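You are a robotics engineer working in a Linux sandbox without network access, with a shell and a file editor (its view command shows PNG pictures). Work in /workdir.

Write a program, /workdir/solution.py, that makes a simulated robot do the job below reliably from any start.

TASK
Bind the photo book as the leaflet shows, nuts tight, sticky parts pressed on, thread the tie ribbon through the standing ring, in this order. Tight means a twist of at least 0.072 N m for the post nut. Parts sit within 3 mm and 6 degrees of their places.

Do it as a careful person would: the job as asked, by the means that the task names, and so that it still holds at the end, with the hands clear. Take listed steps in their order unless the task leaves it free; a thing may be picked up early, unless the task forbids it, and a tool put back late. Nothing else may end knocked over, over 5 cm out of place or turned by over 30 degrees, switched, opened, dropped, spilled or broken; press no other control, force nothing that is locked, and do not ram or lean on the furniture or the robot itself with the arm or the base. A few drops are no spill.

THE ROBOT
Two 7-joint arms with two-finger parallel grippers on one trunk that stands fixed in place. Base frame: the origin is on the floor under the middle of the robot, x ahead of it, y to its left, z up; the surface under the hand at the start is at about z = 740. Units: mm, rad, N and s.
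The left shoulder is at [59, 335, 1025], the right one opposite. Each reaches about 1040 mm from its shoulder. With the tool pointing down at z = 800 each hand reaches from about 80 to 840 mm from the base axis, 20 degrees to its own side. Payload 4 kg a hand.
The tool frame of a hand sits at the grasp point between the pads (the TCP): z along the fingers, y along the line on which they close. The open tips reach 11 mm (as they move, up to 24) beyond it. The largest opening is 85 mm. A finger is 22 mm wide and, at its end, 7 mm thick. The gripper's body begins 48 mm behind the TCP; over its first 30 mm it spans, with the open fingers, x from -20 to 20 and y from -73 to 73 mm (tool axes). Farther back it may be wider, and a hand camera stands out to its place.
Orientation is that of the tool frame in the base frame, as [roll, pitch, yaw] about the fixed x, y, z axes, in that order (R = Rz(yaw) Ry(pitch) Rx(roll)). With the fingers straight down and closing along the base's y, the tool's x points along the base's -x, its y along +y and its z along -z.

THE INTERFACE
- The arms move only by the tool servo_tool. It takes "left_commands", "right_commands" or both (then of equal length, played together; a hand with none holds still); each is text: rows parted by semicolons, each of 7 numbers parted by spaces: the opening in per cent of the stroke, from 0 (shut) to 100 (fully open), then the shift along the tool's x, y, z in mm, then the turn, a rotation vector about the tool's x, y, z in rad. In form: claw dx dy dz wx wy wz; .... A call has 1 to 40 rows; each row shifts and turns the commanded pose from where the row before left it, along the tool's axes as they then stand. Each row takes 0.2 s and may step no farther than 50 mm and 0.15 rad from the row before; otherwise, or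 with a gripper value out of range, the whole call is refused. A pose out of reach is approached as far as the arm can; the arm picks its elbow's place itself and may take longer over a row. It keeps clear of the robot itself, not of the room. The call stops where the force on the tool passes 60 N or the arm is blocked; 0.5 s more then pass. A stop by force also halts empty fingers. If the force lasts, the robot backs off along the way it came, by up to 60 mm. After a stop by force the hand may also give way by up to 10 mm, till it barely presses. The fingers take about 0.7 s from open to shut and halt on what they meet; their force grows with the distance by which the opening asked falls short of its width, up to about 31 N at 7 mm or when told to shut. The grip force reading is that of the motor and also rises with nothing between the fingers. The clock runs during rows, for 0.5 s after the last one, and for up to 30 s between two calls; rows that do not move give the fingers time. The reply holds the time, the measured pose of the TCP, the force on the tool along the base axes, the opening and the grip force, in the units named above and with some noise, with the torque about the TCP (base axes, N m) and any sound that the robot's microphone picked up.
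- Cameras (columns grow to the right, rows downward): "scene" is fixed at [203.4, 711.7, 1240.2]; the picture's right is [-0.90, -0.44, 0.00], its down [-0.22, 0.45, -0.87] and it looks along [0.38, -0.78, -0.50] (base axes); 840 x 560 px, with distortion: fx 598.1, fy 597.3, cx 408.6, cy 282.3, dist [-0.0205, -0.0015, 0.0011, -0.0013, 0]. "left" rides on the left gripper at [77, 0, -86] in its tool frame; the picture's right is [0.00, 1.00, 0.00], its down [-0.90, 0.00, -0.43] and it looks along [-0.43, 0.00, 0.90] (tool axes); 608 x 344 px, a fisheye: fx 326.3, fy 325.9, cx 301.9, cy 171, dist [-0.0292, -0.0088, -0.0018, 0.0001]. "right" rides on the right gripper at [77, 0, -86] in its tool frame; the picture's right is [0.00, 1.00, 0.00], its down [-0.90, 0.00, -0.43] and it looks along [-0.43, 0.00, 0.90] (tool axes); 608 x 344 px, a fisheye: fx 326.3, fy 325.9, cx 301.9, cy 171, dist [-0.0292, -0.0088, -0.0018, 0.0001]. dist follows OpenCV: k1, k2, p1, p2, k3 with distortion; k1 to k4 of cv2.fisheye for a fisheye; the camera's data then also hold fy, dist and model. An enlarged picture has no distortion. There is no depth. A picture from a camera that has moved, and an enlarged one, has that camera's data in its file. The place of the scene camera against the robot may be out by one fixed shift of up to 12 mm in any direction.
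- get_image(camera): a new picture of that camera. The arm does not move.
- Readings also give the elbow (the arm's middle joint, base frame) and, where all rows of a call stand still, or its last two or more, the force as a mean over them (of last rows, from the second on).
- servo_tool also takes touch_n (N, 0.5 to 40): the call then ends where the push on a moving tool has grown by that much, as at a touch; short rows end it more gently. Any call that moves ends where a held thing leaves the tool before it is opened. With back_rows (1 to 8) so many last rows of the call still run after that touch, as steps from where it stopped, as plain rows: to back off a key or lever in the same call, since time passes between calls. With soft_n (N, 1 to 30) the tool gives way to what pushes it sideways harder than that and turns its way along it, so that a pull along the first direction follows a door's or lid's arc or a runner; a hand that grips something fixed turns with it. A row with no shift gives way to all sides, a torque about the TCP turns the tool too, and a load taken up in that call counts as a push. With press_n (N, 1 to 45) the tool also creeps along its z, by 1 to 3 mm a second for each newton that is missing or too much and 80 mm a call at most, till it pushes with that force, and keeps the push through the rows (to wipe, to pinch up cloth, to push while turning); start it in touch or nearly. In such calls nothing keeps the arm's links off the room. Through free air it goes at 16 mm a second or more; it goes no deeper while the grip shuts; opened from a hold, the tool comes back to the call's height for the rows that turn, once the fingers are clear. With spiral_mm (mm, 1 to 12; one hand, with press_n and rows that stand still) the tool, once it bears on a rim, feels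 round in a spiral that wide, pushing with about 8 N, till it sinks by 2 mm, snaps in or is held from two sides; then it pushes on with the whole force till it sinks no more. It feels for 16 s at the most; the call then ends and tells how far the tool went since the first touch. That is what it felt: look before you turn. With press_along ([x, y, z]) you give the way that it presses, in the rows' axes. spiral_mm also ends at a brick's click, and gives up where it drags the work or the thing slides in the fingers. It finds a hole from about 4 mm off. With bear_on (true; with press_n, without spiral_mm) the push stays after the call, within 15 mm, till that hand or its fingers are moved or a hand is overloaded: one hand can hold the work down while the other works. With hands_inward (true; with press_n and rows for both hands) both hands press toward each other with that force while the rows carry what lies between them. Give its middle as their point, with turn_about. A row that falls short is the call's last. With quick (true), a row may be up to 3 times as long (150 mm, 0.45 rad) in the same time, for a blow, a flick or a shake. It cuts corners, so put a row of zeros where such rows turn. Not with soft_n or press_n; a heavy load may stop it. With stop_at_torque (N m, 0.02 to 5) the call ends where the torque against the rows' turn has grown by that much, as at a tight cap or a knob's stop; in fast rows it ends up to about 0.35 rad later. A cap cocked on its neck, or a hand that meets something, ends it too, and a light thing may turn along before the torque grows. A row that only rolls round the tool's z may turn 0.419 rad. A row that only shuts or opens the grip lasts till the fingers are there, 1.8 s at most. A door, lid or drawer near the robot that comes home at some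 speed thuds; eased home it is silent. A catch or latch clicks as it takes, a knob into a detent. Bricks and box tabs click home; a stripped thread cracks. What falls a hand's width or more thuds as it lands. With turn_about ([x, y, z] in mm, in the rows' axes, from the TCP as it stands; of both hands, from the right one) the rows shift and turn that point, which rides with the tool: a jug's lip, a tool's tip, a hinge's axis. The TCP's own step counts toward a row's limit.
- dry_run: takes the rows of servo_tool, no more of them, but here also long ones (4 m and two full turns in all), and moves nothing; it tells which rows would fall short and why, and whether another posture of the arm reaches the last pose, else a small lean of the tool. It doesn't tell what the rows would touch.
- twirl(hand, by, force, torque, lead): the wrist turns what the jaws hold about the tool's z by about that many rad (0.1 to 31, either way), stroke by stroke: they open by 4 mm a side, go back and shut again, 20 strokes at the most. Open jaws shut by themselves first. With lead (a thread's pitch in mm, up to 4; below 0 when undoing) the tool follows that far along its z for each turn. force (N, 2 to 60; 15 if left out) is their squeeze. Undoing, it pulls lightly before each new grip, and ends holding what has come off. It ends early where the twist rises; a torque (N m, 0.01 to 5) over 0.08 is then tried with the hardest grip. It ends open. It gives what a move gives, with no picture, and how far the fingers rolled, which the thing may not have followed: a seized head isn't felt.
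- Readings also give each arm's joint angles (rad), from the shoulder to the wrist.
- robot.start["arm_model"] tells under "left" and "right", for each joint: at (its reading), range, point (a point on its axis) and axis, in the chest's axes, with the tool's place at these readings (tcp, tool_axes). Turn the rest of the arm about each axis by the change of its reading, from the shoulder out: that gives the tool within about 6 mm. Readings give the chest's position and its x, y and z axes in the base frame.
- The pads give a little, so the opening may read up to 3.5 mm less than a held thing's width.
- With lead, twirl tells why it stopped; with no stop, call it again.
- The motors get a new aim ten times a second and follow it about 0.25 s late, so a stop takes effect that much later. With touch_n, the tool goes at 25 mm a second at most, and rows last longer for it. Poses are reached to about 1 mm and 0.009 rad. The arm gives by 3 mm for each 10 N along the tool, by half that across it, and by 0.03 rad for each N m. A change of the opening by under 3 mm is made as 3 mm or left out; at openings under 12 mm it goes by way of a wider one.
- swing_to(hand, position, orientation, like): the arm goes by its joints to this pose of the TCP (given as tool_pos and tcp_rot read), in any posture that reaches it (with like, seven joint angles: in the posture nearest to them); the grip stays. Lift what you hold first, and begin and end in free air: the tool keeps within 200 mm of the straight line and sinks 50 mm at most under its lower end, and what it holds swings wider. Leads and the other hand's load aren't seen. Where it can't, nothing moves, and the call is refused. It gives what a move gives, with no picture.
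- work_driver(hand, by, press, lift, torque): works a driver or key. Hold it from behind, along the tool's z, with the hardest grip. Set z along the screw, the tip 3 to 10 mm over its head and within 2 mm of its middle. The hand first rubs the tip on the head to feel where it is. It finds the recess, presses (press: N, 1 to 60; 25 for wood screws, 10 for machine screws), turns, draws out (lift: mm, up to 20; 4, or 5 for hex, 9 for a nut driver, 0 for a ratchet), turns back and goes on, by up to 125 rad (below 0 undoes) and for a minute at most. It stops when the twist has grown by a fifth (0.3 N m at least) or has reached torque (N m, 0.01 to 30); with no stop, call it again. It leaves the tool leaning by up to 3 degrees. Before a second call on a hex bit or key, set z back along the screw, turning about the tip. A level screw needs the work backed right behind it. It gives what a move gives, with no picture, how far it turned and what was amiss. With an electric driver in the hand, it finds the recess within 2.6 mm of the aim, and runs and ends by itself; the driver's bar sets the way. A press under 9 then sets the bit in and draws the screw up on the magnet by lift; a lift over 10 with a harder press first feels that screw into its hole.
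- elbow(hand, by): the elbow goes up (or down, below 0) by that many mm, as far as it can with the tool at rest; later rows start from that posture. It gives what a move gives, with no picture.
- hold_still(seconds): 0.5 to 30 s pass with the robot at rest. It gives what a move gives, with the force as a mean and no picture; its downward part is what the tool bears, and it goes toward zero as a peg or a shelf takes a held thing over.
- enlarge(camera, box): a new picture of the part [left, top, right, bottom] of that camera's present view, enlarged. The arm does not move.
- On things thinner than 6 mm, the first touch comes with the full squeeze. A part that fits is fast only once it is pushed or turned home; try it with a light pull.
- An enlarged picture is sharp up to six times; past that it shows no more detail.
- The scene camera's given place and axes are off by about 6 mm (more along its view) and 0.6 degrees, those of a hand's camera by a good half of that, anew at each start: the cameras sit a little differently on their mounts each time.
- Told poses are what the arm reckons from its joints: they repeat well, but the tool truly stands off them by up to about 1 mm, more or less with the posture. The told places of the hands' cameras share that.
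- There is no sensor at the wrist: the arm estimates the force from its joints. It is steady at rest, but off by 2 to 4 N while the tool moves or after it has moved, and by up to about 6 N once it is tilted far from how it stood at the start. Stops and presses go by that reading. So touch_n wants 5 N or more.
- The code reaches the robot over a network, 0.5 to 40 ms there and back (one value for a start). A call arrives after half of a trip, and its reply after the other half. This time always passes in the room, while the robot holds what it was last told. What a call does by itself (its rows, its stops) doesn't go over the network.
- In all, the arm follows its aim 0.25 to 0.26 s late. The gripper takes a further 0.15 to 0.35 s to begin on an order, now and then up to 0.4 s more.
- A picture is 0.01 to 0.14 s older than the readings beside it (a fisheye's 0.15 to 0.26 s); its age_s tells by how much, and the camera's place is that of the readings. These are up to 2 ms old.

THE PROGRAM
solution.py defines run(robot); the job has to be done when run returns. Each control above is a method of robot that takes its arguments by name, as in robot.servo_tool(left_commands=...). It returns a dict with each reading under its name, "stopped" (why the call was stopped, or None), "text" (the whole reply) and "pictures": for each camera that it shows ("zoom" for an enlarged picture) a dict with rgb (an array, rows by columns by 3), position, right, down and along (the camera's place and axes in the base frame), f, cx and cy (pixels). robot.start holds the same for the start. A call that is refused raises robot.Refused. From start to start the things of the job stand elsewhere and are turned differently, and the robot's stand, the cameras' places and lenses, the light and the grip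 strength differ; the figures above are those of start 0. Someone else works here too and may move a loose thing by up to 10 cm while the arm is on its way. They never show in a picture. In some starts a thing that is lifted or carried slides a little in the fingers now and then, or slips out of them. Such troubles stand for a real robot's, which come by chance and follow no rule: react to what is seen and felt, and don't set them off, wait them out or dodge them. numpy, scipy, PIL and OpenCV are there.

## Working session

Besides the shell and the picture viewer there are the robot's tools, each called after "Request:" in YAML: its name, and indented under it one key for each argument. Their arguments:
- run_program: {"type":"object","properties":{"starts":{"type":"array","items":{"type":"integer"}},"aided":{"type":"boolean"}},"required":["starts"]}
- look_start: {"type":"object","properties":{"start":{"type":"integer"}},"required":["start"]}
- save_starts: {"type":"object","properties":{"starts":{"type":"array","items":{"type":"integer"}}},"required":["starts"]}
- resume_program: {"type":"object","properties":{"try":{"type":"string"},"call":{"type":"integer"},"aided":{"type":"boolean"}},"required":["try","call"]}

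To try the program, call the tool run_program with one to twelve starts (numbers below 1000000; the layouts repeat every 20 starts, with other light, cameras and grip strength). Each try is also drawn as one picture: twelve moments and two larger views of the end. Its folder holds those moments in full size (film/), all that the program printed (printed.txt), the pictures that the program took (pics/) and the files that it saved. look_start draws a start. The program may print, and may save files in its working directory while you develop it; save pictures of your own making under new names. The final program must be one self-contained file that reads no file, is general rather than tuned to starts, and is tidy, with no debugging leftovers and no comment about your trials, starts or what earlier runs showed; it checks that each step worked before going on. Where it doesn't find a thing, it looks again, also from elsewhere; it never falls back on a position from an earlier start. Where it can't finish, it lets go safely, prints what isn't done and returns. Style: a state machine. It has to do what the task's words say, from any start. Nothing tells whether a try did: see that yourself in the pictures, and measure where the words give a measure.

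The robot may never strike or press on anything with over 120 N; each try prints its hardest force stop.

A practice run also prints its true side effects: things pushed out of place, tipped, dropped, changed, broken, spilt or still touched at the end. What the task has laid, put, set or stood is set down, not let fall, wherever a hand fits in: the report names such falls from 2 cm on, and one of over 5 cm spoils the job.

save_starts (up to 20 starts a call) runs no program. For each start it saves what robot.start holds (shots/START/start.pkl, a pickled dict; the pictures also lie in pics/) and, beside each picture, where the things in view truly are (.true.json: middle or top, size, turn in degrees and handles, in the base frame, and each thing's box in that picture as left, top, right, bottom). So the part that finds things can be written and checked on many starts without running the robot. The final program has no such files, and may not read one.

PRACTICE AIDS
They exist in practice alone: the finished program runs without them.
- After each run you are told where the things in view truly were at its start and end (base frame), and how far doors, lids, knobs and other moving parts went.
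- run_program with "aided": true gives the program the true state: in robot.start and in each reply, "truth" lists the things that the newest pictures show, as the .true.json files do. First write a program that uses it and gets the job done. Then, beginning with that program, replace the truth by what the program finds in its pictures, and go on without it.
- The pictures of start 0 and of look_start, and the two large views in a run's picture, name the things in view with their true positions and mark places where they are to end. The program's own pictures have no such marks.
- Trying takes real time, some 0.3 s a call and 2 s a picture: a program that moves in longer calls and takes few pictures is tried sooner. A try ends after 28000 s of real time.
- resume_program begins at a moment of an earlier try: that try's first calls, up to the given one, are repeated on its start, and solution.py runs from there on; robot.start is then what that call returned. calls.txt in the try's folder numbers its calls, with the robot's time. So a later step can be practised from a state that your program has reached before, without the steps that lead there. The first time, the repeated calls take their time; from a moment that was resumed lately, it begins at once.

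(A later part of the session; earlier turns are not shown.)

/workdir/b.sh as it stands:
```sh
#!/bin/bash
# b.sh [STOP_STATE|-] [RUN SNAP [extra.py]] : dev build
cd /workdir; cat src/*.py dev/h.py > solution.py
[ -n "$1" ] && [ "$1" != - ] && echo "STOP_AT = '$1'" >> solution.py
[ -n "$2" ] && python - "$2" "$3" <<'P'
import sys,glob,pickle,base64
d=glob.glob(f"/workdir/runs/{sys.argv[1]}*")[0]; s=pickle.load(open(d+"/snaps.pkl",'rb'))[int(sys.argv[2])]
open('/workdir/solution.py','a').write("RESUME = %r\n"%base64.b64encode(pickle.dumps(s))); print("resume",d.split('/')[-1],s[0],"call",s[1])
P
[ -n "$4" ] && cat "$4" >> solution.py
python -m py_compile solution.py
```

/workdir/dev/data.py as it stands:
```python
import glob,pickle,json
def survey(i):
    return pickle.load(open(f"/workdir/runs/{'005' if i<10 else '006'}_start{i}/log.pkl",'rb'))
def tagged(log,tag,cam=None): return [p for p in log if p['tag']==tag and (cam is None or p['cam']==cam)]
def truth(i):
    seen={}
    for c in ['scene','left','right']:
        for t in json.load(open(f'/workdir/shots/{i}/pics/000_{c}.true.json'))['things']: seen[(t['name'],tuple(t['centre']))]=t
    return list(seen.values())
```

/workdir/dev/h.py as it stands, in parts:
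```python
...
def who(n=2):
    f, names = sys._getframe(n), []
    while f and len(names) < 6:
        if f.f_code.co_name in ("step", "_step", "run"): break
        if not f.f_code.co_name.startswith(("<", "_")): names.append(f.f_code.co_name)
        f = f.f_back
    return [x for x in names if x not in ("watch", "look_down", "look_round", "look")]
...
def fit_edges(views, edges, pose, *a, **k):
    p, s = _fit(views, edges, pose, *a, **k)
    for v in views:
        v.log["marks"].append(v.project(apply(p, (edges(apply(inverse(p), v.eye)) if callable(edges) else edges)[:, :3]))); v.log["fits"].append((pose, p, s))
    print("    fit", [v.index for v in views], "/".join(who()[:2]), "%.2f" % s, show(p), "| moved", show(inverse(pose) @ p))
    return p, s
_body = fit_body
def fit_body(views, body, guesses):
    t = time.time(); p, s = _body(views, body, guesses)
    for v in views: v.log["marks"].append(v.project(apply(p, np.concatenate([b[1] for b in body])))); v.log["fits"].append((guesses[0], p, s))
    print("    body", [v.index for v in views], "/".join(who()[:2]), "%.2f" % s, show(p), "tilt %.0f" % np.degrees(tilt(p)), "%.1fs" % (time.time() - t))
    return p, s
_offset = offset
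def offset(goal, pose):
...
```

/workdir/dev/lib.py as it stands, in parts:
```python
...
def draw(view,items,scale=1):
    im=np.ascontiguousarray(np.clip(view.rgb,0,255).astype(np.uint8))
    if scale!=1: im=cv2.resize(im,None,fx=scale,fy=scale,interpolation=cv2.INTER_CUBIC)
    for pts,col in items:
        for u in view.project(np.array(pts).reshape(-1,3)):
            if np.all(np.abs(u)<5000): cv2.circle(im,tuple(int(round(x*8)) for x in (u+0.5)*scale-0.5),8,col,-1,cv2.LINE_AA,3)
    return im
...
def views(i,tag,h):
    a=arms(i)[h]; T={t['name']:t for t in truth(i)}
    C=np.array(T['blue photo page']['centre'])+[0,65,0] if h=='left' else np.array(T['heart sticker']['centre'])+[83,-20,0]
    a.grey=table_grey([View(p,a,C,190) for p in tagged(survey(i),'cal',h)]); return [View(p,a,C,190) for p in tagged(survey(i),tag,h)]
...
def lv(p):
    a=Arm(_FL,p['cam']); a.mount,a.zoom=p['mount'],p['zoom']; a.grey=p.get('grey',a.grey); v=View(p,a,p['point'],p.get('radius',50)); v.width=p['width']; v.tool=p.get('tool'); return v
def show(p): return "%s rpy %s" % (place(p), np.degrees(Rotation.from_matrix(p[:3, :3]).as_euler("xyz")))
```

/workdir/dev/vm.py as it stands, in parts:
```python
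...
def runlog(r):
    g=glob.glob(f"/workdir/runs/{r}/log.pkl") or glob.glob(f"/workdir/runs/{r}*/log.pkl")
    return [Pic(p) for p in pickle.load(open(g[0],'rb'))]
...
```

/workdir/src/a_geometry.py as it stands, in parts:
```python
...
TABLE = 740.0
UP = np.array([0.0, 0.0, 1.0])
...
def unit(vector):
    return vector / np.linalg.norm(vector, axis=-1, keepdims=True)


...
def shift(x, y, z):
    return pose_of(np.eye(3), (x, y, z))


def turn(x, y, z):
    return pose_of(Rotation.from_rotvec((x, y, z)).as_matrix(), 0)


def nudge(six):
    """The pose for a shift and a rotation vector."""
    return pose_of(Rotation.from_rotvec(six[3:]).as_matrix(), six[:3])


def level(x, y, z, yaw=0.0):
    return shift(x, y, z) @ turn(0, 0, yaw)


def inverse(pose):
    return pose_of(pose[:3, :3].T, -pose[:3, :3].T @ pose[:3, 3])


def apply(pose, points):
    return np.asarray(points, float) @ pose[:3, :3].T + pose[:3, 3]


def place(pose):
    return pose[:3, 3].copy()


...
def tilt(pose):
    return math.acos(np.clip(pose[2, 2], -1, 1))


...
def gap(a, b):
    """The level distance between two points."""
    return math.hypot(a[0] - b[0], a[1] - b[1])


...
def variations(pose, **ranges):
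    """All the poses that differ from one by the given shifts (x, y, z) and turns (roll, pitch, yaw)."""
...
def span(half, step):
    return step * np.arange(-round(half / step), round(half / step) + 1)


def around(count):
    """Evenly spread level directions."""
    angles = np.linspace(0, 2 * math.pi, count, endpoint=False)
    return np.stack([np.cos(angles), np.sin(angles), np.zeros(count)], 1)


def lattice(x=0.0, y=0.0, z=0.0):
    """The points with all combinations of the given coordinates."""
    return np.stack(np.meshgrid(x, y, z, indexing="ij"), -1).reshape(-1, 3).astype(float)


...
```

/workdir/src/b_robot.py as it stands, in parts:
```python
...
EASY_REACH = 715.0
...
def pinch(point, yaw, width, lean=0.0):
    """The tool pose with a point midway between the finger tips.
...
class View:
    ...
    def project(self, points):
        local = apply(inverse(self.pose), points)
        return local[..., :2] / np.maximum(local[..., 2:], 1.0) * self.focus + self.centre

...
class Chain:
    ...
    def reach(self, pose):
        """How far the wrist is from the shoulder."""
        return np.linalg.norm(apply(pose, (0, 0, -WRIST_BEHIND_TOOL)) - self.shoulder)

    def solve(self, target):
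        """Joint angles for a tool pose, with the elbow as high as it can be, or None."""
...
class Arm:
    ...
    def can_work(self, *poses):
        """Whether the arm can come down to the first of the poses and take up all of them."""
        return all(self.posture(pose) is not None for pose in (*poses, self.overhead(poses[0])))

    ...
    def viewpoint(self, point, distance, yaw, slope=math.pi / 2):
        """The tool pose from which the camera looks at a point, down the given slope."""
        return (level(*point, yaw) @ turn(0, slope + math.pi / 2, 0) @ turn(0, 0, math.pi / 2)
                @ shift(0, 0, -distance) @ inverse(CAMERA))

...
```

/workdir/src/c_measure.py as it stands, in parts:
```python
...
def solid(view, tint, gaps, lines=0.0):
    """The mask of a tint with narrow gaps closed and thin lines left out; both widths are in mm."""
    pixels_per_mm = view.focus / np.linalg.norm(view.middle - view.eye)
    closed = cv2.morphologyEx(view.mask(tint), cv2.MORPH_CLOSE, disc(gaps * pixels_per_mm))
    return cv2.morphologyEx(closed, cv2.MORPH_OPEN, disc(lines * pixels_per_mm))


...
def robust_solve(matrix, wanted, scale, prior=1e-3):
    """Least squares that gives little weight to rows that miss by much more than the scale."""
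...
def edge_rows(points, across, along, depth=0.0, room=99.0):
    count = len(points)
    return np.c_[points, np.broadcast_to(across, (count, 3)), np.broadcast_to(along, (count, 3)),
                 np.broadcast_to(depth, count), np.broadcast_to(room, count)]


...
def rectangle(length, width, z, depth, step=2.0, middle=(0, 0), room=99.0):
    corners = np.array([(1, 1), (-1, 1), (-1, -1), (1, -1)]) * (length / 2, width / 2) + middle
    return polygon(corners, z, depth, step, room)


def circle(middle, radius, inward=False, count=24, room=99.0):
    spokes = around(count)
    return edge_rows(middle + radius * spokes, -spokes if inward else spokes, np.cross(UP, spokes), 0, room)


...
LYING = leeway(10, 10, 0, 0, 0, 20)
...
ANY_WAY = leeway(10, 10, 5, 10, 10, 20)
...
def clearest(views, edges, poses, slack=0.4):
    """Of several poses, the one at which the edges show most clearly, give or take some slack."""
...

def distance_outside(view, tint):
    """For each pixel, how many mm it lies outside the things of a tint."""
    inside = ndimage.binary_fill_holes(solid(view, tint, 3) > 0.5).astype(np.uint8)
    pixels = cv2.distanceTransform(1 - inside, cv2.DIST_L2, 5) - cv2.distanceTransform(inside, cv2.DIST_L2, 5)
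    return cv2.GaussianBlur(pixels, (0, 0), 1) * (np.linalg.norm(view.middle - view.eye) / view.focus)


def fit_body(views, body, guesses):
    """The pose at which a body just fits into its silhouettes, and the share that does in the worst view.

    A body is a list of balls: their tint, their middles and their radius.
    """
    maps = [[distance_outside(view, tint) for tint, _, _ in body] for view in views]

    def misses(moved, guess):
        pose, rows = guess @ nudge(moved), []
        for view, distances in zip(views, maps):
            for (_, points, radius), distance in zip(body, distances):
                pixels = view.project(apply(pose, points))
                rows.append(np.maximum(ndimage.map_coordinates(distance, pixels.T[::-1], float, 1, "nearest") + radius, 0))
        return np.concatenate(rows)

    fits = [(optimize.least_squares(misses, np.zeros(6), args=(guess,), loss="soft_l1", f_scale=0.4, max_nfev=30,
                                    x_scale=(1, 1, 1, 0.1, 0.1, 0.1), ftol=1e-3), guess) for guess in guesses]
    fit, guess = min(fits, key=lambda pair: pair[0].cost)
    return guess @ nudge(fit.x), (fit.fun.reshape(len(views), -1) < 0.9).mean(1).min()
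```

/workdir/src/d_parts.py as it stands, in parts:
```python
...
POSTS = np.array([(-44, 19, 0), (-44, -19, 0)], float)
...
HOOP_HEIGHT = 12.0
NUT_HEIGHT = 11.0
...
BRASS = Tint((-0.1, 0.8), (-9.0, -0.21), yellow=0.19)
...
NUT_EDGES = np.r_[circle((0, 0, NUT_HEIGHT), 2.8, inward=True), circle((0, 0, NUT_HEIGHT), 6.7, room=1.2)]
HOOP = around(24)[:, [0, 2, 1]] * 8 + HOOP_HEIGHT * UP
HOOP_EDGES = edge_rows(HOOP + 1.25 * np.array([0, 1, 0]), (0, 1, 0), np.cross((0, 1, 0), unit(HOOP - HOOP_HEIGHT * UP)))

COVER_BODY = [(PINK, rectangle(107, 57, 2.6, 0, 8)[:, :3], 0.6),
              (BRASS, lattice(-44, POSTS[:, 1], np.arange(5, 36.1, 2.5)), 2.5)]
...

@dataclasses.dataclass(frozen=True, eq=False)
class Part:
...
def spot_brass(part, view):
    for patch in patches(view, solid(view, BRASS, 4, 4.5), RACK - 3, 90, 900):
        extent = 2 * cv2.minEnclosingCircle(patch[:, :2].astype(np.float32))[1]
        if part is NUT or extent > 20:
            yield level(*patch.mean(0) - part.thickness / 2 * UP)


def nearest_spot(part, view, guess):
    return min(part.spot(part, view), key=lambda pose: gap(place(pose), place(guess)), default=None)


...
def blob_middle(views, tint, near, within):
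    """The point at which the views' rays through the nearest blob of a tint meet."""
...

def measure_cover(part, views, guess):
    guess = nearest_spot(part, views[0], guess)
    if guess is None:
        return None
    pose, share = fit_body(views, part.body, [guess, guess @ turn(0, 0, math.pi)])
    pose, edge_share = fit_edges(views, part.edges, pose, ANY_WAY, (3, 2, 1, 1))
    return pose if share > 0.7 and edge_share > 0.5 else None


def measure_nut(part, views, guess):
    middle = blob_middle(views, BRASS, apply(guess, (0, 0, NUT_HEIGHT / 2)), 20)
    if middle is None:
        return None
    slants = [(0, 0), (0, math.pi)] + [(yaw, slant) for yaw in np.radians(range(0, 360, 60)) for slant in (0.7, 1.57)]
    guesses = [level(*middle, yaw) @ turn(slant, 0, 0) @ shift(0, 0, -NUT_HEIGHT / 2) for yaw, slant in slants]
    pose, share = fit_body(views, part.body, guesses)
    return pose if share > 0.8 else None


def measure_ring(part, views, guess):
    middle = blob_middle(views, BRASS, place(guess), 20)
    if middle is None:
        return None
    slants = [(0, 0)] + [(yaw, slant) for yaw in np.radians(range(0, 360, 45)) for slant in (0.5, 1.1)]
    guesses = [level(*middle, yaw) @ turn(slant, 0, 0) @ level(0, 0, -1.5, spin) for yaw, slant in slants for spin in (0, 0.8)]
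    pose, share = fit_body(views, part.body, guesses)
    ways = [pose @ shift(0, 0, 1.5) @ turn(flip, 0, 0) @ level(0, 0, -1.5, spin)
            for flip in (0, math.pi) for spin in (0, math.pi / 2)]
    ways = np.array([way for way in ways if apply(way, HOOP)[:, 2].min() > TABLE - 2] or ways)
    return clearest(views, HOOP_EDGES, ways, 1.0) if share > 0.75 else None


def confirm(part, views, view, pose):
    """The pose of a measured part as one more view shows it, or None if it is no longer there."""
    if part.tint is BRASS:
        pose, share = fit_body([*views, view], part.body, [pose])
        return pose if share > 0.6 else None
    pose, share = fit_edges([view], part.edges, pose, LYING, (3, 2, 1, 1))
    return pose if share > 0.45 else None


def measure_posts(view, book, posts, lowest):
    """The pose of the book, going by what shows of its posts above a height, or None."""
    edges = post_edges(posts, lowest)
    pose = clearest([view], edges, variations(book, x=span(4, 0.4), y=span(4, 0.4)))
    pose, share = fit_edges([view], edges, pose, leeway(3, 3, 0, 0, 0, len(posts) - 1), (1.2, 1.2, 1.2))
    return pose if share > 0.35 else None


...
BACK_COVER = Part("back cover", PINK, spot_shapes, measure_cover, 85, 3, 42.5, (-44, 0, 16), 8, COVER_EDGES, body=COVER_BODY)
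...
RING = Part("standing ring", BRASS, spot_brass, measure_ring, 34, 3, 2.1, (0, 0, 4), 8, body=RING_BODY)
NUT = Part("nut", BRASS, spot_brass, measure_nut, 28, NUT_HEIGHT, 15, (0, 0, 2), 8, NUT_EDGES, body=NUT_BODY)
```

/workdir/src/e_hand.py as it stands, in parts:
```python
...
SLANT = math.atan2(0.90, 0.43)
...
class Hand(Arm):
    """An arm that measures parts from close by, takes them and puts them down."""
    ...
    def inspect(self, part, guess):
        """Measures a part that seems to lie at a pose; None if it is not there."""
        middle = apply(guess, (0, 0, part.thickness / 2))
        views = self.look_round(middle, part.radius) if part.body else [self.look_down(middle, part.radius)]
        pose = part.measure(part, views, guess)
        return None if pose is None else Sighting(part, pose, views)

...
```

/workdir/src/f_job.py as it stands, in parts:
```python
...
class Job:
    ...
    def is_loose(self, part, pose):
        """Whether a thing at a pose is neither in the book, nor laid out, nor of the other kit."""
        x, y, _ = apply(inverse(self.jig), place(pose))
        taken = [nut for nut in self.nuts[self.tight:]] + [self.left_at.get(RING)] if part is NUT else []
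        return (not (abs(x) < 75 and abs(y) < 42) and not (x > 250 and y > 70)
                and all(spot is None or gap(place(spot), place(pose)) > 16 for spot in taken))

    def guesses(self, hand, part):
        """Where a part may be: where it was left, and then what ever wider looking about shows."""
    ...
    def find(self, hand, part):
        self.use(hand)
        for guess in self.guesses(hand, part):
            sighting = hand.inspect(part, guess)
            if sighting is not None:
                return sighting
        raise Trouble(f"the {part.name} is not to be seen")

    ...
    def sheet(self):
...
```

Request:
run_program:
  starts: [5]

```text
start 5: the program ran to its end; ended at 234 s after 144 calls; force stops 0; side effects: none; picture: runs/035_start5/film.png
truly, at the start (base frame, mm): green cover tag middle [552.0, -437.0, 755.0], turned -90.0 degrees; back cover middle [552.0, -282.0, 773.0], turned -90.0 degrees; blue photo page middle [540.0, 82.0, 756.0], turned -92.0 degrees; spacer strip middle [635.0, -254.0, 755.0], turned -90.0 degrees; yellow photo page middle [622.0, 213.0, 756.0], turned -89.0 degrees; spacer strip middle [635.0, -302.0, 755.0], turned -90.0 degrees; purple photo page middle [457.0, 82.0, 756.0], turned -88.0 degrees; spacer strip middle [635.0, -350.0, 755.0], turned -90.0 degrees; orange photo page middle [623.0, 83.0, 756.0], turned -91.0 degrees; spacer strip middle [635.0, -398.0, 755.0], turned -90.0 degrees; teal photo page middle [456.0, 212.0, 756.0], turned -89.0 degrees; spacer strip middle [635.0, -446.0, 755.0], turned -90.0 degrees; front cover middle [539.0, 212.0, 755.0], turned -90.0 degrees; white cover tag middle [469.0, -265.0, 755.0], turned -90.0 degrees; heart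 sticker middle [470.0, -342.0, 756.0], turned -90.0 degrees; standing ring middle [471.0, -311.0, 760.0], turned 2.0 degrees
truly, at the end (base frame, mm): green cover tag middle [552.0, -437.0, 755.0], turned -90.0 degrees; back cover middle [524.0, -60.0, 771.0], turned -90.0 degrees; blue photo page middle [540.0, 82.0, 756.0], turned -92.0 degrees; spacer strip middle [635.0, -254.0, 755.0], turned -90.0 degrees; yellow photo page middle [622.0, 213.0, 756.0], turned -89.0 degrees; spacer strip middle [635.0, -302.0, 755.0], turned -90.0 degrees; purple photo page middle [457.0, 82.0, 756.0], turned -88.0 degrees; spacer strip middle [635.0, -350.0, 755.0], turned -90.0 degrees; orange photo page middle [623.0, 83.0, 756.0], turned -91.0 degrees; spacer strip middle [635.0, -398.0, 755.0], turned -90.0 degrees; teal photo page middle [456.0, 212.0, 756.0], turned -89.0 degrees; spacer strip middle [635.0, -446.0, 755.0], turned -90.0 degrees; front cover middle [539.0, 212.0, 755.0], turned -90.0 degrees; white cover tag middle [469.0, -265.0, 755.0], turned -90.0 degrees; heart sticker middle [470.0, -342.0, 756.0], turned -90.0 degrees; standing ring middle [471.0, -311.0, 760.0], turned 2.0 degrees
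```

```bash
cd /workdir; cut -c1-200 runs/035_start5/out.txt; tail -3 runs/035_start5/calls.txt | cut -c1-200
```

```text
== 0 FIND_JIG call 0 t 0.0 pic 0 laid 0 fail 0
== 1 CALIBRATE call 6 t 9.6 pic 1 laid 0 fail 0
    fit [13] measure_jig/calibrate 0.96 [634.8 -94.3 789.8] rpy [  0.    0.  -89.6] | moved [ 1.8  0.3 -0.2] rpy [0.  0.  0.4]
== 2 PARK_COVER call 68 t 116.2 pic 14 laid 0 fail 0
    body [15, 16, 17] measure_cover/inspect 0.95 [ 552.1 -281.7  754.1] rpy [  0.2   0.4 -89.5] tilt 0 0.3s
    fit [15, 16, 17] measure_cover/inspect 0.92 [ 552.2 -281.8  754.6] rpy [ -0.9   0.1 -89.5] | moved [0.1 0.1 0.5] rpy [-1.  -0.3  0. ]
    fit [18] confirm/take 0.96 [ 552.6 -282.1  754.6] rpy [ -0.9   0.1 -89.6] | moved [0.3 0.4 0. ] rpy [ 0.  -0.  -0.1]
    jaws right t 164.2 [ 553.4 -238.2  792.9] F [0.2, 0.2, 0.2] w 42.2 g 41.9
    STOP play/go/lower/set_down touch [524.7, -16.0, 791.5] [-0.6, 1.0, 0.4]
    jaws right t 177.3 [524.7 -16.  791.5] F [-0.4, 1.2, 0.0] w 52.1 g 0.1
    fit [19] measure_laid/check_laid 0.98 [524.1 -60.2 752.4] rpy [ -0.   -0.  -89.8] | moved [ 0.1 -0.4  0.4] rpy [-0.  -0.  -0.2]
    off [ 0.1 -0.4  0.4] rpy [-0.  -0.  -0.2]
== 3 PARK_RING call 109 t 185.4 pic 20 laid 0 fail 0
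While laying out the standing ring: the right arm finds no place to look from.
    jaws right t 193.1 [ 553.4 -396.3 1015.5] F [-1.1, -0.1, 0.2] w 85.1 g 0.0
== 4 PARK_RING call 117 t 194.8 pic 21 laid 0 fail 1
While laying out the standing ring: the right arm finds no place to look from.
    jaws right t 198.7 [ 553.3 -396.5 1015.9] F [0.4, -0.4, 1.7] w 85.1 g 0.0
== 5 PARK_RING call 123 t 200.4 pic 22 laid 0 fail 2
While laying out the standing ring: the right arm finds no place to look from.
    jaws right t 204.2 [ 554.  -396.4 1015.8] F [-0.1, -0.1, 1.0] w 85.1 g 0.1
== 6 PARK_RING call 129 t 206.0 pic 23 laid 0 fail 3
While laying out the standing ring: the right arm finds no place to look from.
    jaws right t 209.8 [ 553.9 -396.4 1016.1] F [0.1, -0.1, 1.0] w 85.1 g 0.0
== 7 PARK_RING call 135 t 211.6 pic 24 laid 0 fail 4
While laying out the standing ring: the right arm finds no place to look from.
    jaws right t 215.4 [ 554.1 -396.5 1015.5] F [0.0, -0.7, -0.5] w 85.1 g 0.1
END GIVEN_UP
142 218.3 s servo_tool
143 232.6 s swing_to
144 233.7 s servo_tool
```

```bash
cd /workdir; cat > tmp/t7.py <<'E'
exec(open('/workdir/dev/lib.py').read())
L=runlog('035'); v=lv(L[20]); print([place(p) for p in spot_brass(RING,v)],[place(p) for p in spot_brass(NUT,v)])
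R=Hand(_FL,'right'); R.wall=-694
for P,d,sl in (((577,-338,756),370,math.pi/2),((471,-308,752),200,SLANT)):
  for y in range(0,-360,-30):
    p=R.viewpoint(np.array(P),d,math.radians(y),sl); print(y,round(R.chain.reach(p)),R.chain.solve(p),R.can_work(p))
E
python tmp/t7.py; python dev/vm.py 035 3 600 0 13 14 15 18 20
```

```text
[array([ 470.14, -304.77,  749.5 ]), array([ 765.51, -114.48,  749.5 ])] [array([ 449.29, -403.05,  745.5 ]), array([ 470.14, -304.77,  745.5 ]), array([ 469.2 , -492.68,  745.5 ]), array([ 765.51, -114.48,  745.5 ])]
0 732 None False
-30 716 None False
-60 672 [-0.25  0.81  0.    0.82 -0.32  1.82  2.31] True
-90 605 [-0.33  0.61  0.    1.21 -0.42  1.49  1.97] True
-120 530 [-0.34  0.41  0.    1.54 -0.48  1.15  1.58] True
-150 466 [-0.24  0.25  0.    1.78 -0.42  0.83  1.01] True
-180 440 [-0.03  0.17  0.    1.88 -0.02  0.65  0.04] True
-210 465 [ 0.19  0.24 -0.    1.79  0.4   0.81 -0.95] True
-240 527 [ 0.3   0.4  -0.    1.56  0.48  1.13 -1.54] True
-270 603 [ 0.29  0.6  -0.    1.23  0.43  1.47 -1.94] True
-300 670 [ 0.22  0.8  -0.    0.85  0.33  1.8  -2.29] True
-330 715 None False
0 421 [-0.11  0.51 -0.22  1.94  0.16  0.71  2.93] True
-30 422 [0.06 0.5  0.   1.94 0.   0.71 2.56] True
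-60 426 [ 0.07  0.5  -0.    1.93  0.    0.71  2.02] True
-90 430 [0.07 0.51 0.   1.91 0.   0.72 1.5 ] True
-120 434 [0.07 0.52 0.   1.9  0.   0.73 0.98] True
-150 437 [0.06 0.52 0.   1.89 0.   0.73 0.46] True
-180 438 [ 0.05  0.52 -0.    1.88  0.    0.73 -0.05] True
-210 437 [ 0.04  0.52 -0.    1.89  0.    0.73 -0.56] True
-240 433 [ 0.03  0.51  0.    1.9   0.    0.73 -1.08] True
-270 429 [ 0.03  0.51 -0.    1.92  0.    0.72 -1.6 ] True
-300 425 [ 0.03  0.5  -0.    1.93  0.    0.71 -2.13] True
-330 422 [ 0.04  0.49 -0.    1.94  0.    0.71 -2.66] True
```

View /workdir/tmp/a.png

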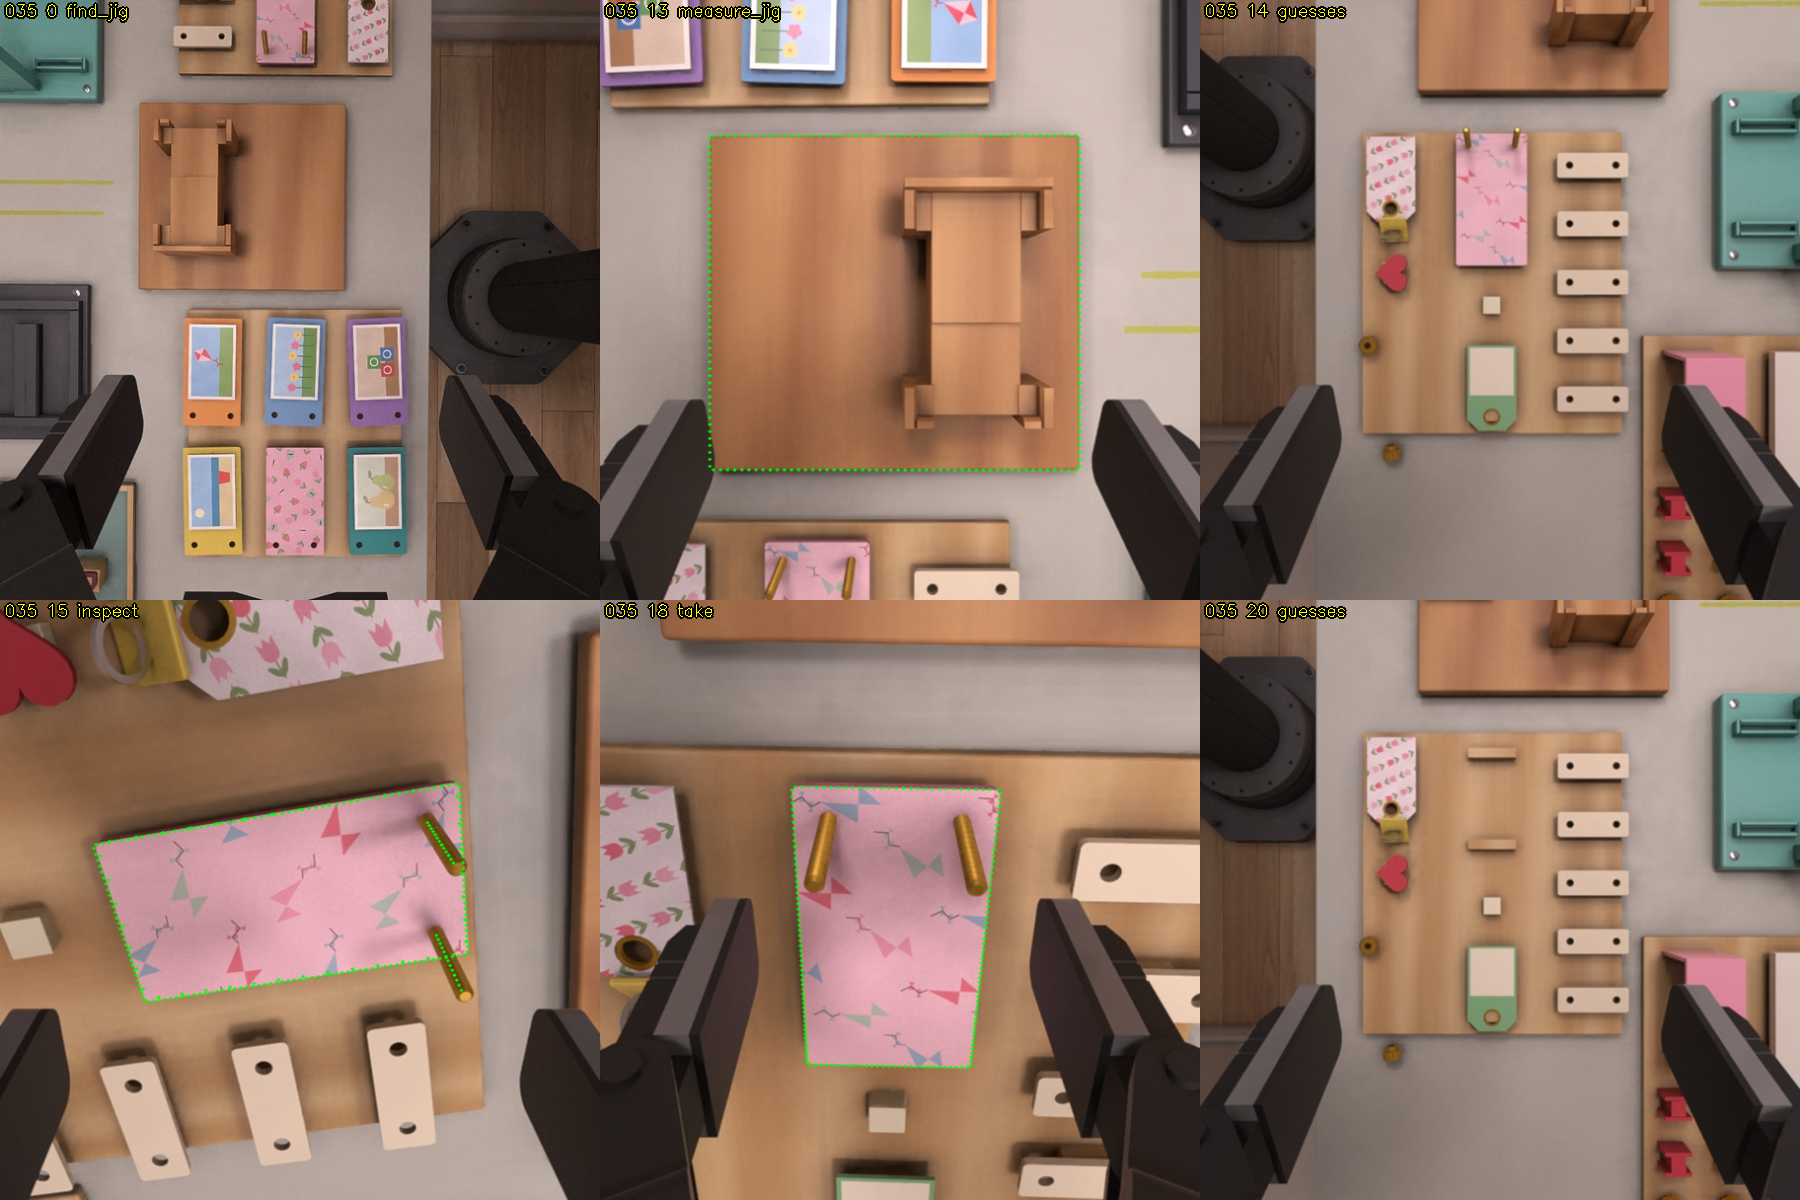

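```bash
cd /workdir; python - <<'E'
p='src/f_job.py'; s=open(p).read()
s=s.replace('''        """Whether a thing at a pose is neither in the book, nor laid out, nor of the other kit."""
        x, y, _ = apply(inverse(self.jig), place(pose))
        taken = [nut for nut in self.nuts[self.tight:]] + [self.left_at.get(RING)] if part is NUT else []
        return (not (abs(x) < 75 and abs(y) < 42) and not (x > 250 and y > 70)
                and all(spot is None or gap(place(spot), place(pose)) > 16 for spot in taken))
''','''        """Whether a thing at a pose is not in the book, not laid out, not the ribbon and not of the other kit."""
        x, y, _ = apply(inverse(self.jig), place(pose))
        taken = [*self.nuts, self.left_at.get(RING)] if part is NUT else []
        return (not (abs(x) < 75 and abs(y) < 42) and not (y > 70 and (x > 250 or abs(x) < 60))
                and all(spot is None or gap(place(spot), place(pose)) > 16 for spot in taken))
''')
s=s.replace('''        for guess in self.guesses(hand, part):
            sighting = hand.inspect(part, guess)
''','''        for guess in self.guesses(hand, part):
            in_reach = hand.chain.reach(pinch(place(guess), 0, 0)) < EASY_REACH + 40
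            sighting = hand.inspect(part, guess) if in_reach else None
''')
open(p,'w').write(s)
E
./b.sh - 035 3
```

```text
resume 035_start5 PARK_RING call 109
```

Request:
resume_program:
  try: "035_start5"
  call: 109

```text
start 5: the program ran to its end; ended at 445 s after 142 calls; force stops 0; side effects: none; picture: runs/036_start5/film.png
truly, at the start (base frame, mm): green cover tag middle [552.0, -437.0, 755.0], turned -90.0 degrees; back cover middle [552.0, -282.0, 773.0], turned -90.0 degrees; blue photo page middle [540.0, 82.0, 756.0], turned -92.0 degrees; spacer strip middle [635.0, -254.0, 755.0], turned -90.0 degrees; yellow photo page middle [622.0, 213.0, 756.0], turned -89.0 degrees; spacer strip middle [635.0, -302.0, 755.0], turned -90.0 degrees; purple photo page middle [457.0, 82.0, 756.0], turned -88.0 degrees; spacer strip middle [635.0, -350.0, 755.0], turned -90.0 degrees; orange photo page middle [623.0, 83.0, 756.0], turned -91.0 degrees; spacer strip middle [635.0, -398.0, 755.0], turned -90.0 degrees; teal photo page middle [456.0, 212.0, 756.0], turned -89.0 degrees; spacer strip middle [635.0, -446.0, 755.0], turned -90.0 degrees; front cover middle [539.0, 212.0, 755.0], turned -90.0 degrees; white cover tag middle [469.0, -265.0, 755.0], turned -90.0 degrees; heart sticker middle [470.0, -342.0, 756.0], turned -90.0 degrees; standing ring middle [471.0, -311.0, 760.0], turned 2.0 degrees
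truly, at the end (base frame, mm): green cover tag middle [552.0, -437.0, 755.0], turned -90.0 degrees; back cover middle [524.0, -60.0, 771.0], turned -90.0 degrees; blue photo page middle [540.0, 82.0, 756.0], turned -92.0 degrees; spacer strip middle [635.0, -254.0, 755.0], turned -90.0 degrees; yellow photo page middle [622.0, 213.0, 756.0], turned -89.0 degrees; spacer strip middle [635.0, -302.0, 755.0], turned -90.0 degrees; purple photo page middle [457.0, 82.0, 756.0], turned -88.0 degrees; spacer strip middle [635.0, -350.0, 755.0], turned -90.0 degrees; orange photo page middle [623.0, 83.0, 756.0], turned -91.0 degrees; spacer strip middle [635.0, -398.0, 755.0], turned -90.0 degrees; teal photo page middle [456.0, 212.0, 756.0], turned -89.0 degrees; spacer strip middle [635.0, -446.0, 755.0], turned -90.0 degrees; front cover middle [539.0, 212.0, 755.0], turned -90.0 degrees; white cover tag middle [469.0, -265.0, 755.0], turned -90.0 degrees; heart sticker middle [470.0, -342.0, 756.0], turned -90.0 degrees; standing ring middle [472.0, -314.0, 756.0], turned -9.0 degrees
```

```bash
cd /workdir; cut -c1-170 runs/036_start5/out.txt
```

```text
== 0 PARK_RING call 109 t 185.4 pic 0 laid 0 fail 0
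    body [1, 2, 3] measure_ring/inspect 1.00 [ 467.3 -297.1  754.4] rpy [85.3 15.3 75.6] tilt 85 1.3s
    body [1, 2, 3, 4] confirm/take 0.64 [ 471.2 -295.7  753.9] rpy [104.   70.7 -78.2] tilt 95 0.3s
    STOP play/go/take/upend touch [454.2, -285.8, 782.5] [-1.4, 0.8, 2.8]
While laying out the standing ring: the fingers meet something beside the standing ring.
    jaws right t 237.4 [ 454.7 -286.   782.2] F [-1.8, 0.7, 2.0] w 24.4 g 0.0
== 1 PARK_RING call 137 t 239.2 pic 5 laid 0 fail 1
    body [6, 7, 8] measure_ring/inspect 1.00 [ 470.1 -297.9  754.5] rpy [  94.8  -14.6 -105.8] tilt 95 1.1s
    body [6, 7, 8, 9] confirm/take 0.73 [ 469.2 -298.8  754.7] rpy [-90.1  75.7 -79.7] tilt 90 0.3s
    STOP play/go/take/upend touch [486.9, -289.1, 782.5] [-0.5, 1.3, 2.6]
While laying out the standing ring: the fingers meet something beside the standing ring.
    jaws right t 282.7 [ 487.  -289.3  782.5] F [0.5, -0.2, 2.6] w 24.4 g 0.0
== 2 PARK_RING call 164 t 284.4 pic 10 laid 0 fail 2
    body [11, 12, 13] measure_ring/inspect 0.97 [ 469.4 -297.5  755.2] rpy [ 92.3   3.5 -96.6] tilt 92 1.2s
    body [11, 12, 13, 14] confirm/take 0.69 [ 467. -297.  754.] rpy [98.2 82.6 90.8] tilt 91 0.3s
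    STOP play/go/take/upend touch [486.0, -303.2, 787.4] [-0.3, -0.3, 1.9]
While laying out the standing ring: the fingers meet something beside the standing ring.
    jaws right t 334.1 [ 485.1 -303.6  786.5] F [-0.3, 0.4, 0.3] w 23.8 g 0.1
== 3 PARK_RING call 192 t 335.9 pic 15 laid 0 fail 3
    body [16, 17, 18] measure_ring/inspect 1.00 [ 473.1 -314.7  747.9] rpy [  88.9   45.2 -144.8] tilt 89 1.2s
    body [16, 17, 18, 19] confirm/take 0.47 [ 472.7 -315.3  746.4] rpy [ 104.3   40.5 -138.7] tilt 101 0.3s
While laying out the standing ring: the standing ring has moved.
    jaws right t 387.6 [ 495.6 -276.4  789.2] F [-1.7, 1.6, 1.9] w 24.1 g 0.0
== 4 PARK_RING call 219 t 389.3 pic 20 laid 0 fail 4
    body [21, 22, 23] measure_ring/inspect 1.00 [ 471.2 -312.3  747.6] rpy [ 68.8 -44.6  51.2] tilt 75 0.6s
    body [21, 22, 23, 24] confirm/take 0.97 [ 473.7 -314.4  750.2] rpy [-135.6   39.3    7.7] tilt 124 0.3s
    STOP play/go/take/upend stopped in row 1 (right hand): the arm was blocked (upper arm on something outside); the commanded pose is now the measured one [440.3, -327.3
While laying out the standing ring: the fingers meet something beside the standing ring.
    jaws right t 435.5 [ 440.2 -327.3  789.9] F [1.1, 0.7, 0.3] w 24.4 g 0.0
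END GIVEN_UP
```

```bash
cd /workdir; cat > tmp/t8.py <<'E'
exec(open('/workdir/dev/lib.py').read())
L=runlog('036'); ims=[]
for k in (1,2,3,4,16,17,18,19):
    v=lv(L[k]); im=v.rgb.astype(np.uint8).copy(); m=ndimage.binary_fill_holes(solid(v,BRASS,3)>0.5).astype(np.uint8)
    cv2.drawContours(im,cv2.findContours(m,cv2.RETR_LIST,cv2.CHAIN_APPROX_NONE)[0],-1,(255,0,0),1)
    for u in L[k]['marks'][0]: cv2.circle(im,(int(u[0]),int(u[1])),2,(0,255,0),-1)
    ims.append(im)
sheet(ims,'/workdir/tmp/a.png',4,450,['']*8)
E
python tmp/t8.py
```

```text
(no output)
```

View /workdir/tmp/a.png

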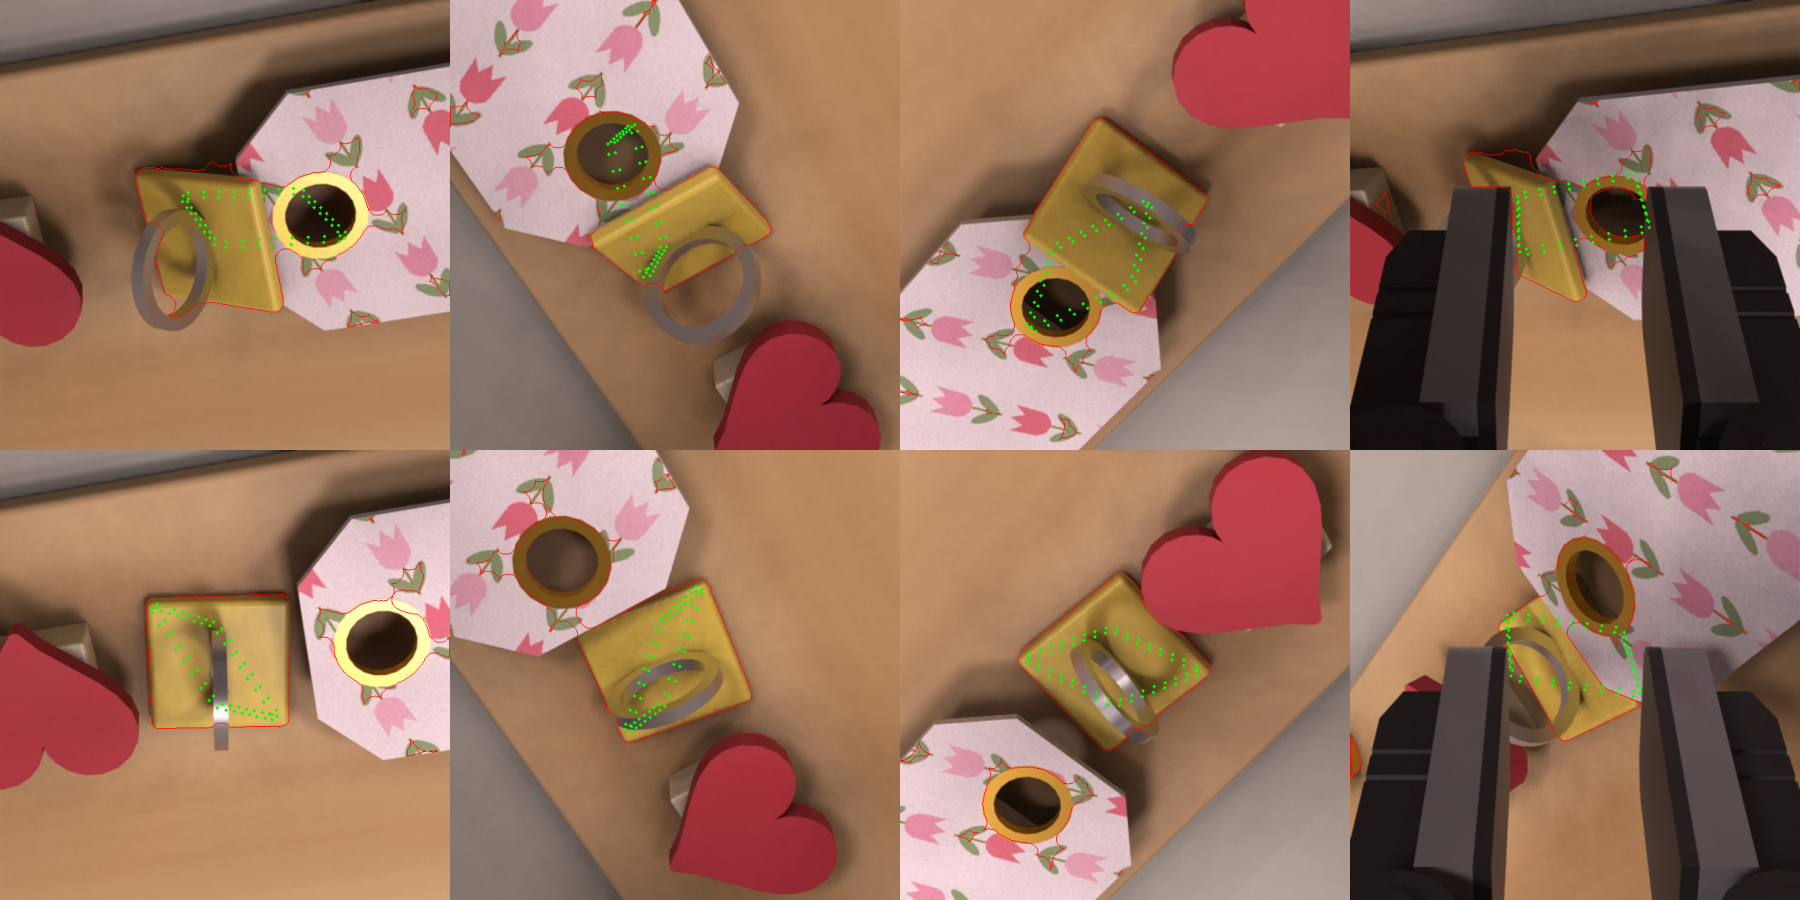

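```bash
cd /workdir; python - <<'E'
p='src/c_measure.py'; s=open(p).read()
s=s[:s.index('def distance_outside')]+'''def distance_outside(view, tint):
    """For each pixel, how many mm it lies outside the things of a tint."""
    inside = ndimage.binary_fill_holes(solid(view, tint, 3.5, 3.2) > 0.5).astype(np.uint8)
    pixels = cv2.distanceTransform(1 - inside, cv2.DIST_L2, 5) - cv2.distanceTransform(inside, cv2.DIST_L2, 5)
    return cv2.GaussianBlur(np.clip(pixels, -999, 999), (0, 0), 1) * (np.linalg.norm(view.middle - view.eye) / view.focus)


def outline_misses(view, distances, corners, poses):
    """For poses of a convex body, how far points along its outline lie outside a silhouette."""
    pixels = view.project(corners @ poses[:, :3, :3].transpose(0, 2, 1) + poses[:, None, :3, 3])
    hull = np.take_along_axis(pixels, (pixels @ around(24)[:, :2].T).argmax(1)[..., None], 1)
    hull = np.concatenate([hull, hull[:, :1]], 1)
    ends = np.cumsum(np.linalg.norm(np.diff(hull, axis=1), axis=2) + 1e-6, 1)
    marks = ends[:, -1:] * (np.arange(40) + 0.5) / 40
    side = (marks[..., None] > ends[:, None]).sum(2)[..., None]
    start, end = np.take_along_axis(hull, side, 1), np.take_along_axis(hull, side + 1, 1)
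    points = end - unit(end - start + 1e-9) * (np.take_along_axis(ends, side[..., 0], 1) - marks)[..., None]
    return ndimage.map_coordinates(distances, points.T[::-1], float, 1, "nearest").T


def fit_body(views, tint, corners, guesses, tries=8):
    """The pose at which a convex body's outlines lie on the silhouettes, and the share of them that does."""
    maps = [distance_outside(view, tint) for view in views]

    def misses(poses):
        return np.concatenate([outline_misses(view, distances, corners, poses) for view, distances in zip(views, maps)], 1)

    def costs(poses, scale):
        return np.log1p((misses(poses) / scale) ** 2).mean(1)

    steps = np.array([0.2, 0.2, 0.2, 0.02, 0.02, 0.02])
    probes = np.array([nudge(sign * step) for sign in (1, -1) for step in np.diag(steps)])
    poses = np.array(guesses)[np.argsort(costs(np.array(guesses), 1.5))[:tries]]
    for scale in (2, 2, 1.5, 1, 1, 0.7, 0.5, 0.4, 0.3, 0.3):
        for pose in poses:
            ahead, behind = np.split(misses(pose @ probes), 2)
            move, _ = robust_solve((ahead - behind).T / 2, -(ahead + behind).mean(0) / 2, scale, 0.01)
            pose[:] = pose @ nudge(np.clip(move, -12, 12) * steps)
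    pose = poses[costs(poses, 0.3).argmin()]
    return pose, np.mean(abs(misses(pose[None])) < 0.6)


'''
open(p,'w').write(s)
p='src/d_parts.py'; s=open(p).read()
a=s.index('COVER_BODY = ['); b=s.index('@dataclasses')
s=s[:a]+'''COVER_BODY = lattice((-54, 54), (-29, 29), (2, 3))
RING_BODY = lattice((-10.8, 10.8), (-10.8, 10.8), (0.1, 2.9))
NUT_BODY = np.concatenate([around(20) * radius + z * UP for radius, z in ((5.8, 0), (7.6, 3.6), (7.6, 10.3), (6.7, 11))])


'''+s[b:]
a=s.index('def measure_cover'); b=s.index('def measure_posts')
s=s[:a]+'''def measure_cover(part, views, guess):
    guess = nearest_spot(part, views[0], guess)
    if guess is None:
        return None
    pose, _ = fit_body(views, part.tint, part.body, variations(guess, z=span(10, 5), roll=span(0.2, 0.2), pitch=span(0.2, 0.2)), 3)
    pose, share = fit_edges(views, part.edges, pose, ANY_WAY, (3, 2, 1, 1))
    posts = lattice(POSTS[0, 0], POSTS[:, 1], np.arange(8, 36, 2))
    ways = [pose, pose @ turn(0, 0, math.pi)]
    shown = [np.mean([view.share(BRASS, apply(way, posts)) for view in views]) for way in ways]
    return ways[np.argmax(shown)] if share > 0.5 and max(shown) > 0.4 else None


def tumbled(middle, height, spins):
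    """Poses in which a thing may lie with its middle, at a height above its foot, near a point."""
    slants = [(0, 0)] + [(yaw, slant) for yaw in span(math.pi, math.pi / 6)[1:] for slant in (0.4, 0.8, 1.2, 1.6)]
    return [level(*middle + offset, yaw) @ turn(slant, 0, 0) @ level(0, 0, -height, spin)
            for yaw, slant in slants for spin in spins for offset in (np.zeros(3), *(2.5 * around(4)))]


def measure_nut(part, views, guess):
    middle = blob_middle(views, BRASS, apply(guess, (0, 0, NUT_HEIGHT / 2)), 20)
    if middle is None:
        return None
    pose, share = fit_body(views, BRASS, part.body, tumbled(middle, 6.5, [0]))
    if abs(pose[2, 2]) > 0.9:
        pose = pose if pose[2, 2] > 0 else pose @ shift(0, 0, 14) @ turn(math.pi, 0, 0)
        pose = fit_body(views, BRASS, part.body, [pose])[0]
        if clearest(views, NUT_EDGES[:24], np.array([pose, pose @ shift(0, 0, 3)]))[2, 3] > pose[2, 3] + 1:
            pose = pose @ shift(0, 0, 14) @ turn(math.pi, 0, 0)
    return pose if share > 0.6 else None


def measure_ring(part, views, guess):
    middle = blob_middle(views, BRASS, place(guess), 20)
    if middle is None:
        return None
    pose, share = fit_body(views, BRASS, part.body, tumbled(middle, 1.5, span(0.6, 0.3)), 12)
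    ways = [pose @ shift(0, 0, 1.5) @ turn(flip, 0, 0) @ level(0, 0, -1.5, spin)
            for flip in (0, math.pi) for spin in (0, math.pi / 2)]
    ways = np.array([way for way in ways if apply(way, HOOP)[:, 2].min() > TABLE - 2] or ways)
    return clearest(views, HOOP_EDGES, ways, 1.0) if share > 0.5 else None


def confirm(part, views, view, pose):
    """The pose of a measured part as one more view shows it, or None if it is no longer there."""
    if part.tint is BRASS:
        misses = outline_misses(view, distance_outside(view, BRASS), part.body, pose[None])
        return pose if np.mean(abs(misses) < 1.2) > 0.3 else None
    pose, share = fit_edges([view], part.edges, pose, LYING, (3, 2, 1, 1))
    return pose if share > 0.45 else None


'''+s[b:]
s=s.replace('''HOOP_EDGES = edge_rows(HOOP + 1.25 * np.array([0, 1, 0]), (0, 1, 0), np.cross((0, 1, 0), unit(HOOP - HOOP_HEIGHT * UP)))''','''HOOP_SPOKES = unit(HOOP - HOOP_HEIGHT * UP)
HOOP_EDGES = np.concatenate([edge_rows(HOOP + out * HOOP_SPOKES + (0, side, 0), unit(out * HOOP_SPOKES + (0, side, 0)), UP)
                             for out in (-1, 1) for side in (-1.2, 1.2)])''')
open(p,'w').write(s)
p='dev/h.py'; s=open(p).read()
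a=s.index('def fit_body'); b=s.index('_offset = ')
s=s[:a]+'''def fit_body(views, tint, body, guesses, *a):
    t = time.time(); p, s = _body(views, tint, body, guesses, *a)
    for v in views: v.log["marks"].append(v.project(apply(p, body))); v.log["fits"].append((guesses[0], p, s))
    print("    body", [v.index for v in views], "/".join(who()[:2]), "%.2f" % s, show(p), "tilt %.0f" % np.degrees(tilt(p)), "%.1fs" % (time.time() - t))
    return p, s
'''+s[b:]
open(p,'w').write(s)
E
cat > tmp/t8.py <<'E'
exec(open('/workdir/dev/lib.py').read())
L=runlog('036'); ims=[]
for ks in ((1,2,3),(11,12,13),(16,17,18),(21,22,23)):
    vs=[lv(L[k]) for k in ks]; t=time.time(); p=measure_ring(RING,vs,level(*vs[0].middle)); print(show(p),time.time()-t)
    for v in vs: ims.append(draw(v,[(apply(p,rectangle(22,22,3,0,1)[:,:3]),(0,255,0)),(apply(p,HOOP),(0,0,255))]))
sheet(ims,'/workdir/tmp/a.png',6,300,['']*12)
L=runlog('035'); vs=[lv(L[k]) for k in (15,16,17)]; print(show(measure_cover(BACK_COVER,vs,level(*vs[0].middle))))
E
python tmp/t8.py
```

```text
[ 471.26 -305.25  752.6 ] rpy [35.07 -0.83  1.82] 0.9545712471008301
[ 471.45 -306.51  752.19] rpy [31.81 -0.38 -0.54] 0.7577817440032959
[ 472.18 -313.6   746.35] rpy [  2.16   0.46 172.22] 0.8566088676452637
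[ 472.12 -313.46  746.71] rpy [  1.04  -0.33 171.98] 0.6401262283325195
[ 552.21 -281.78  754.6 ] rpy [ -0.88   0.09 -89.53]
```

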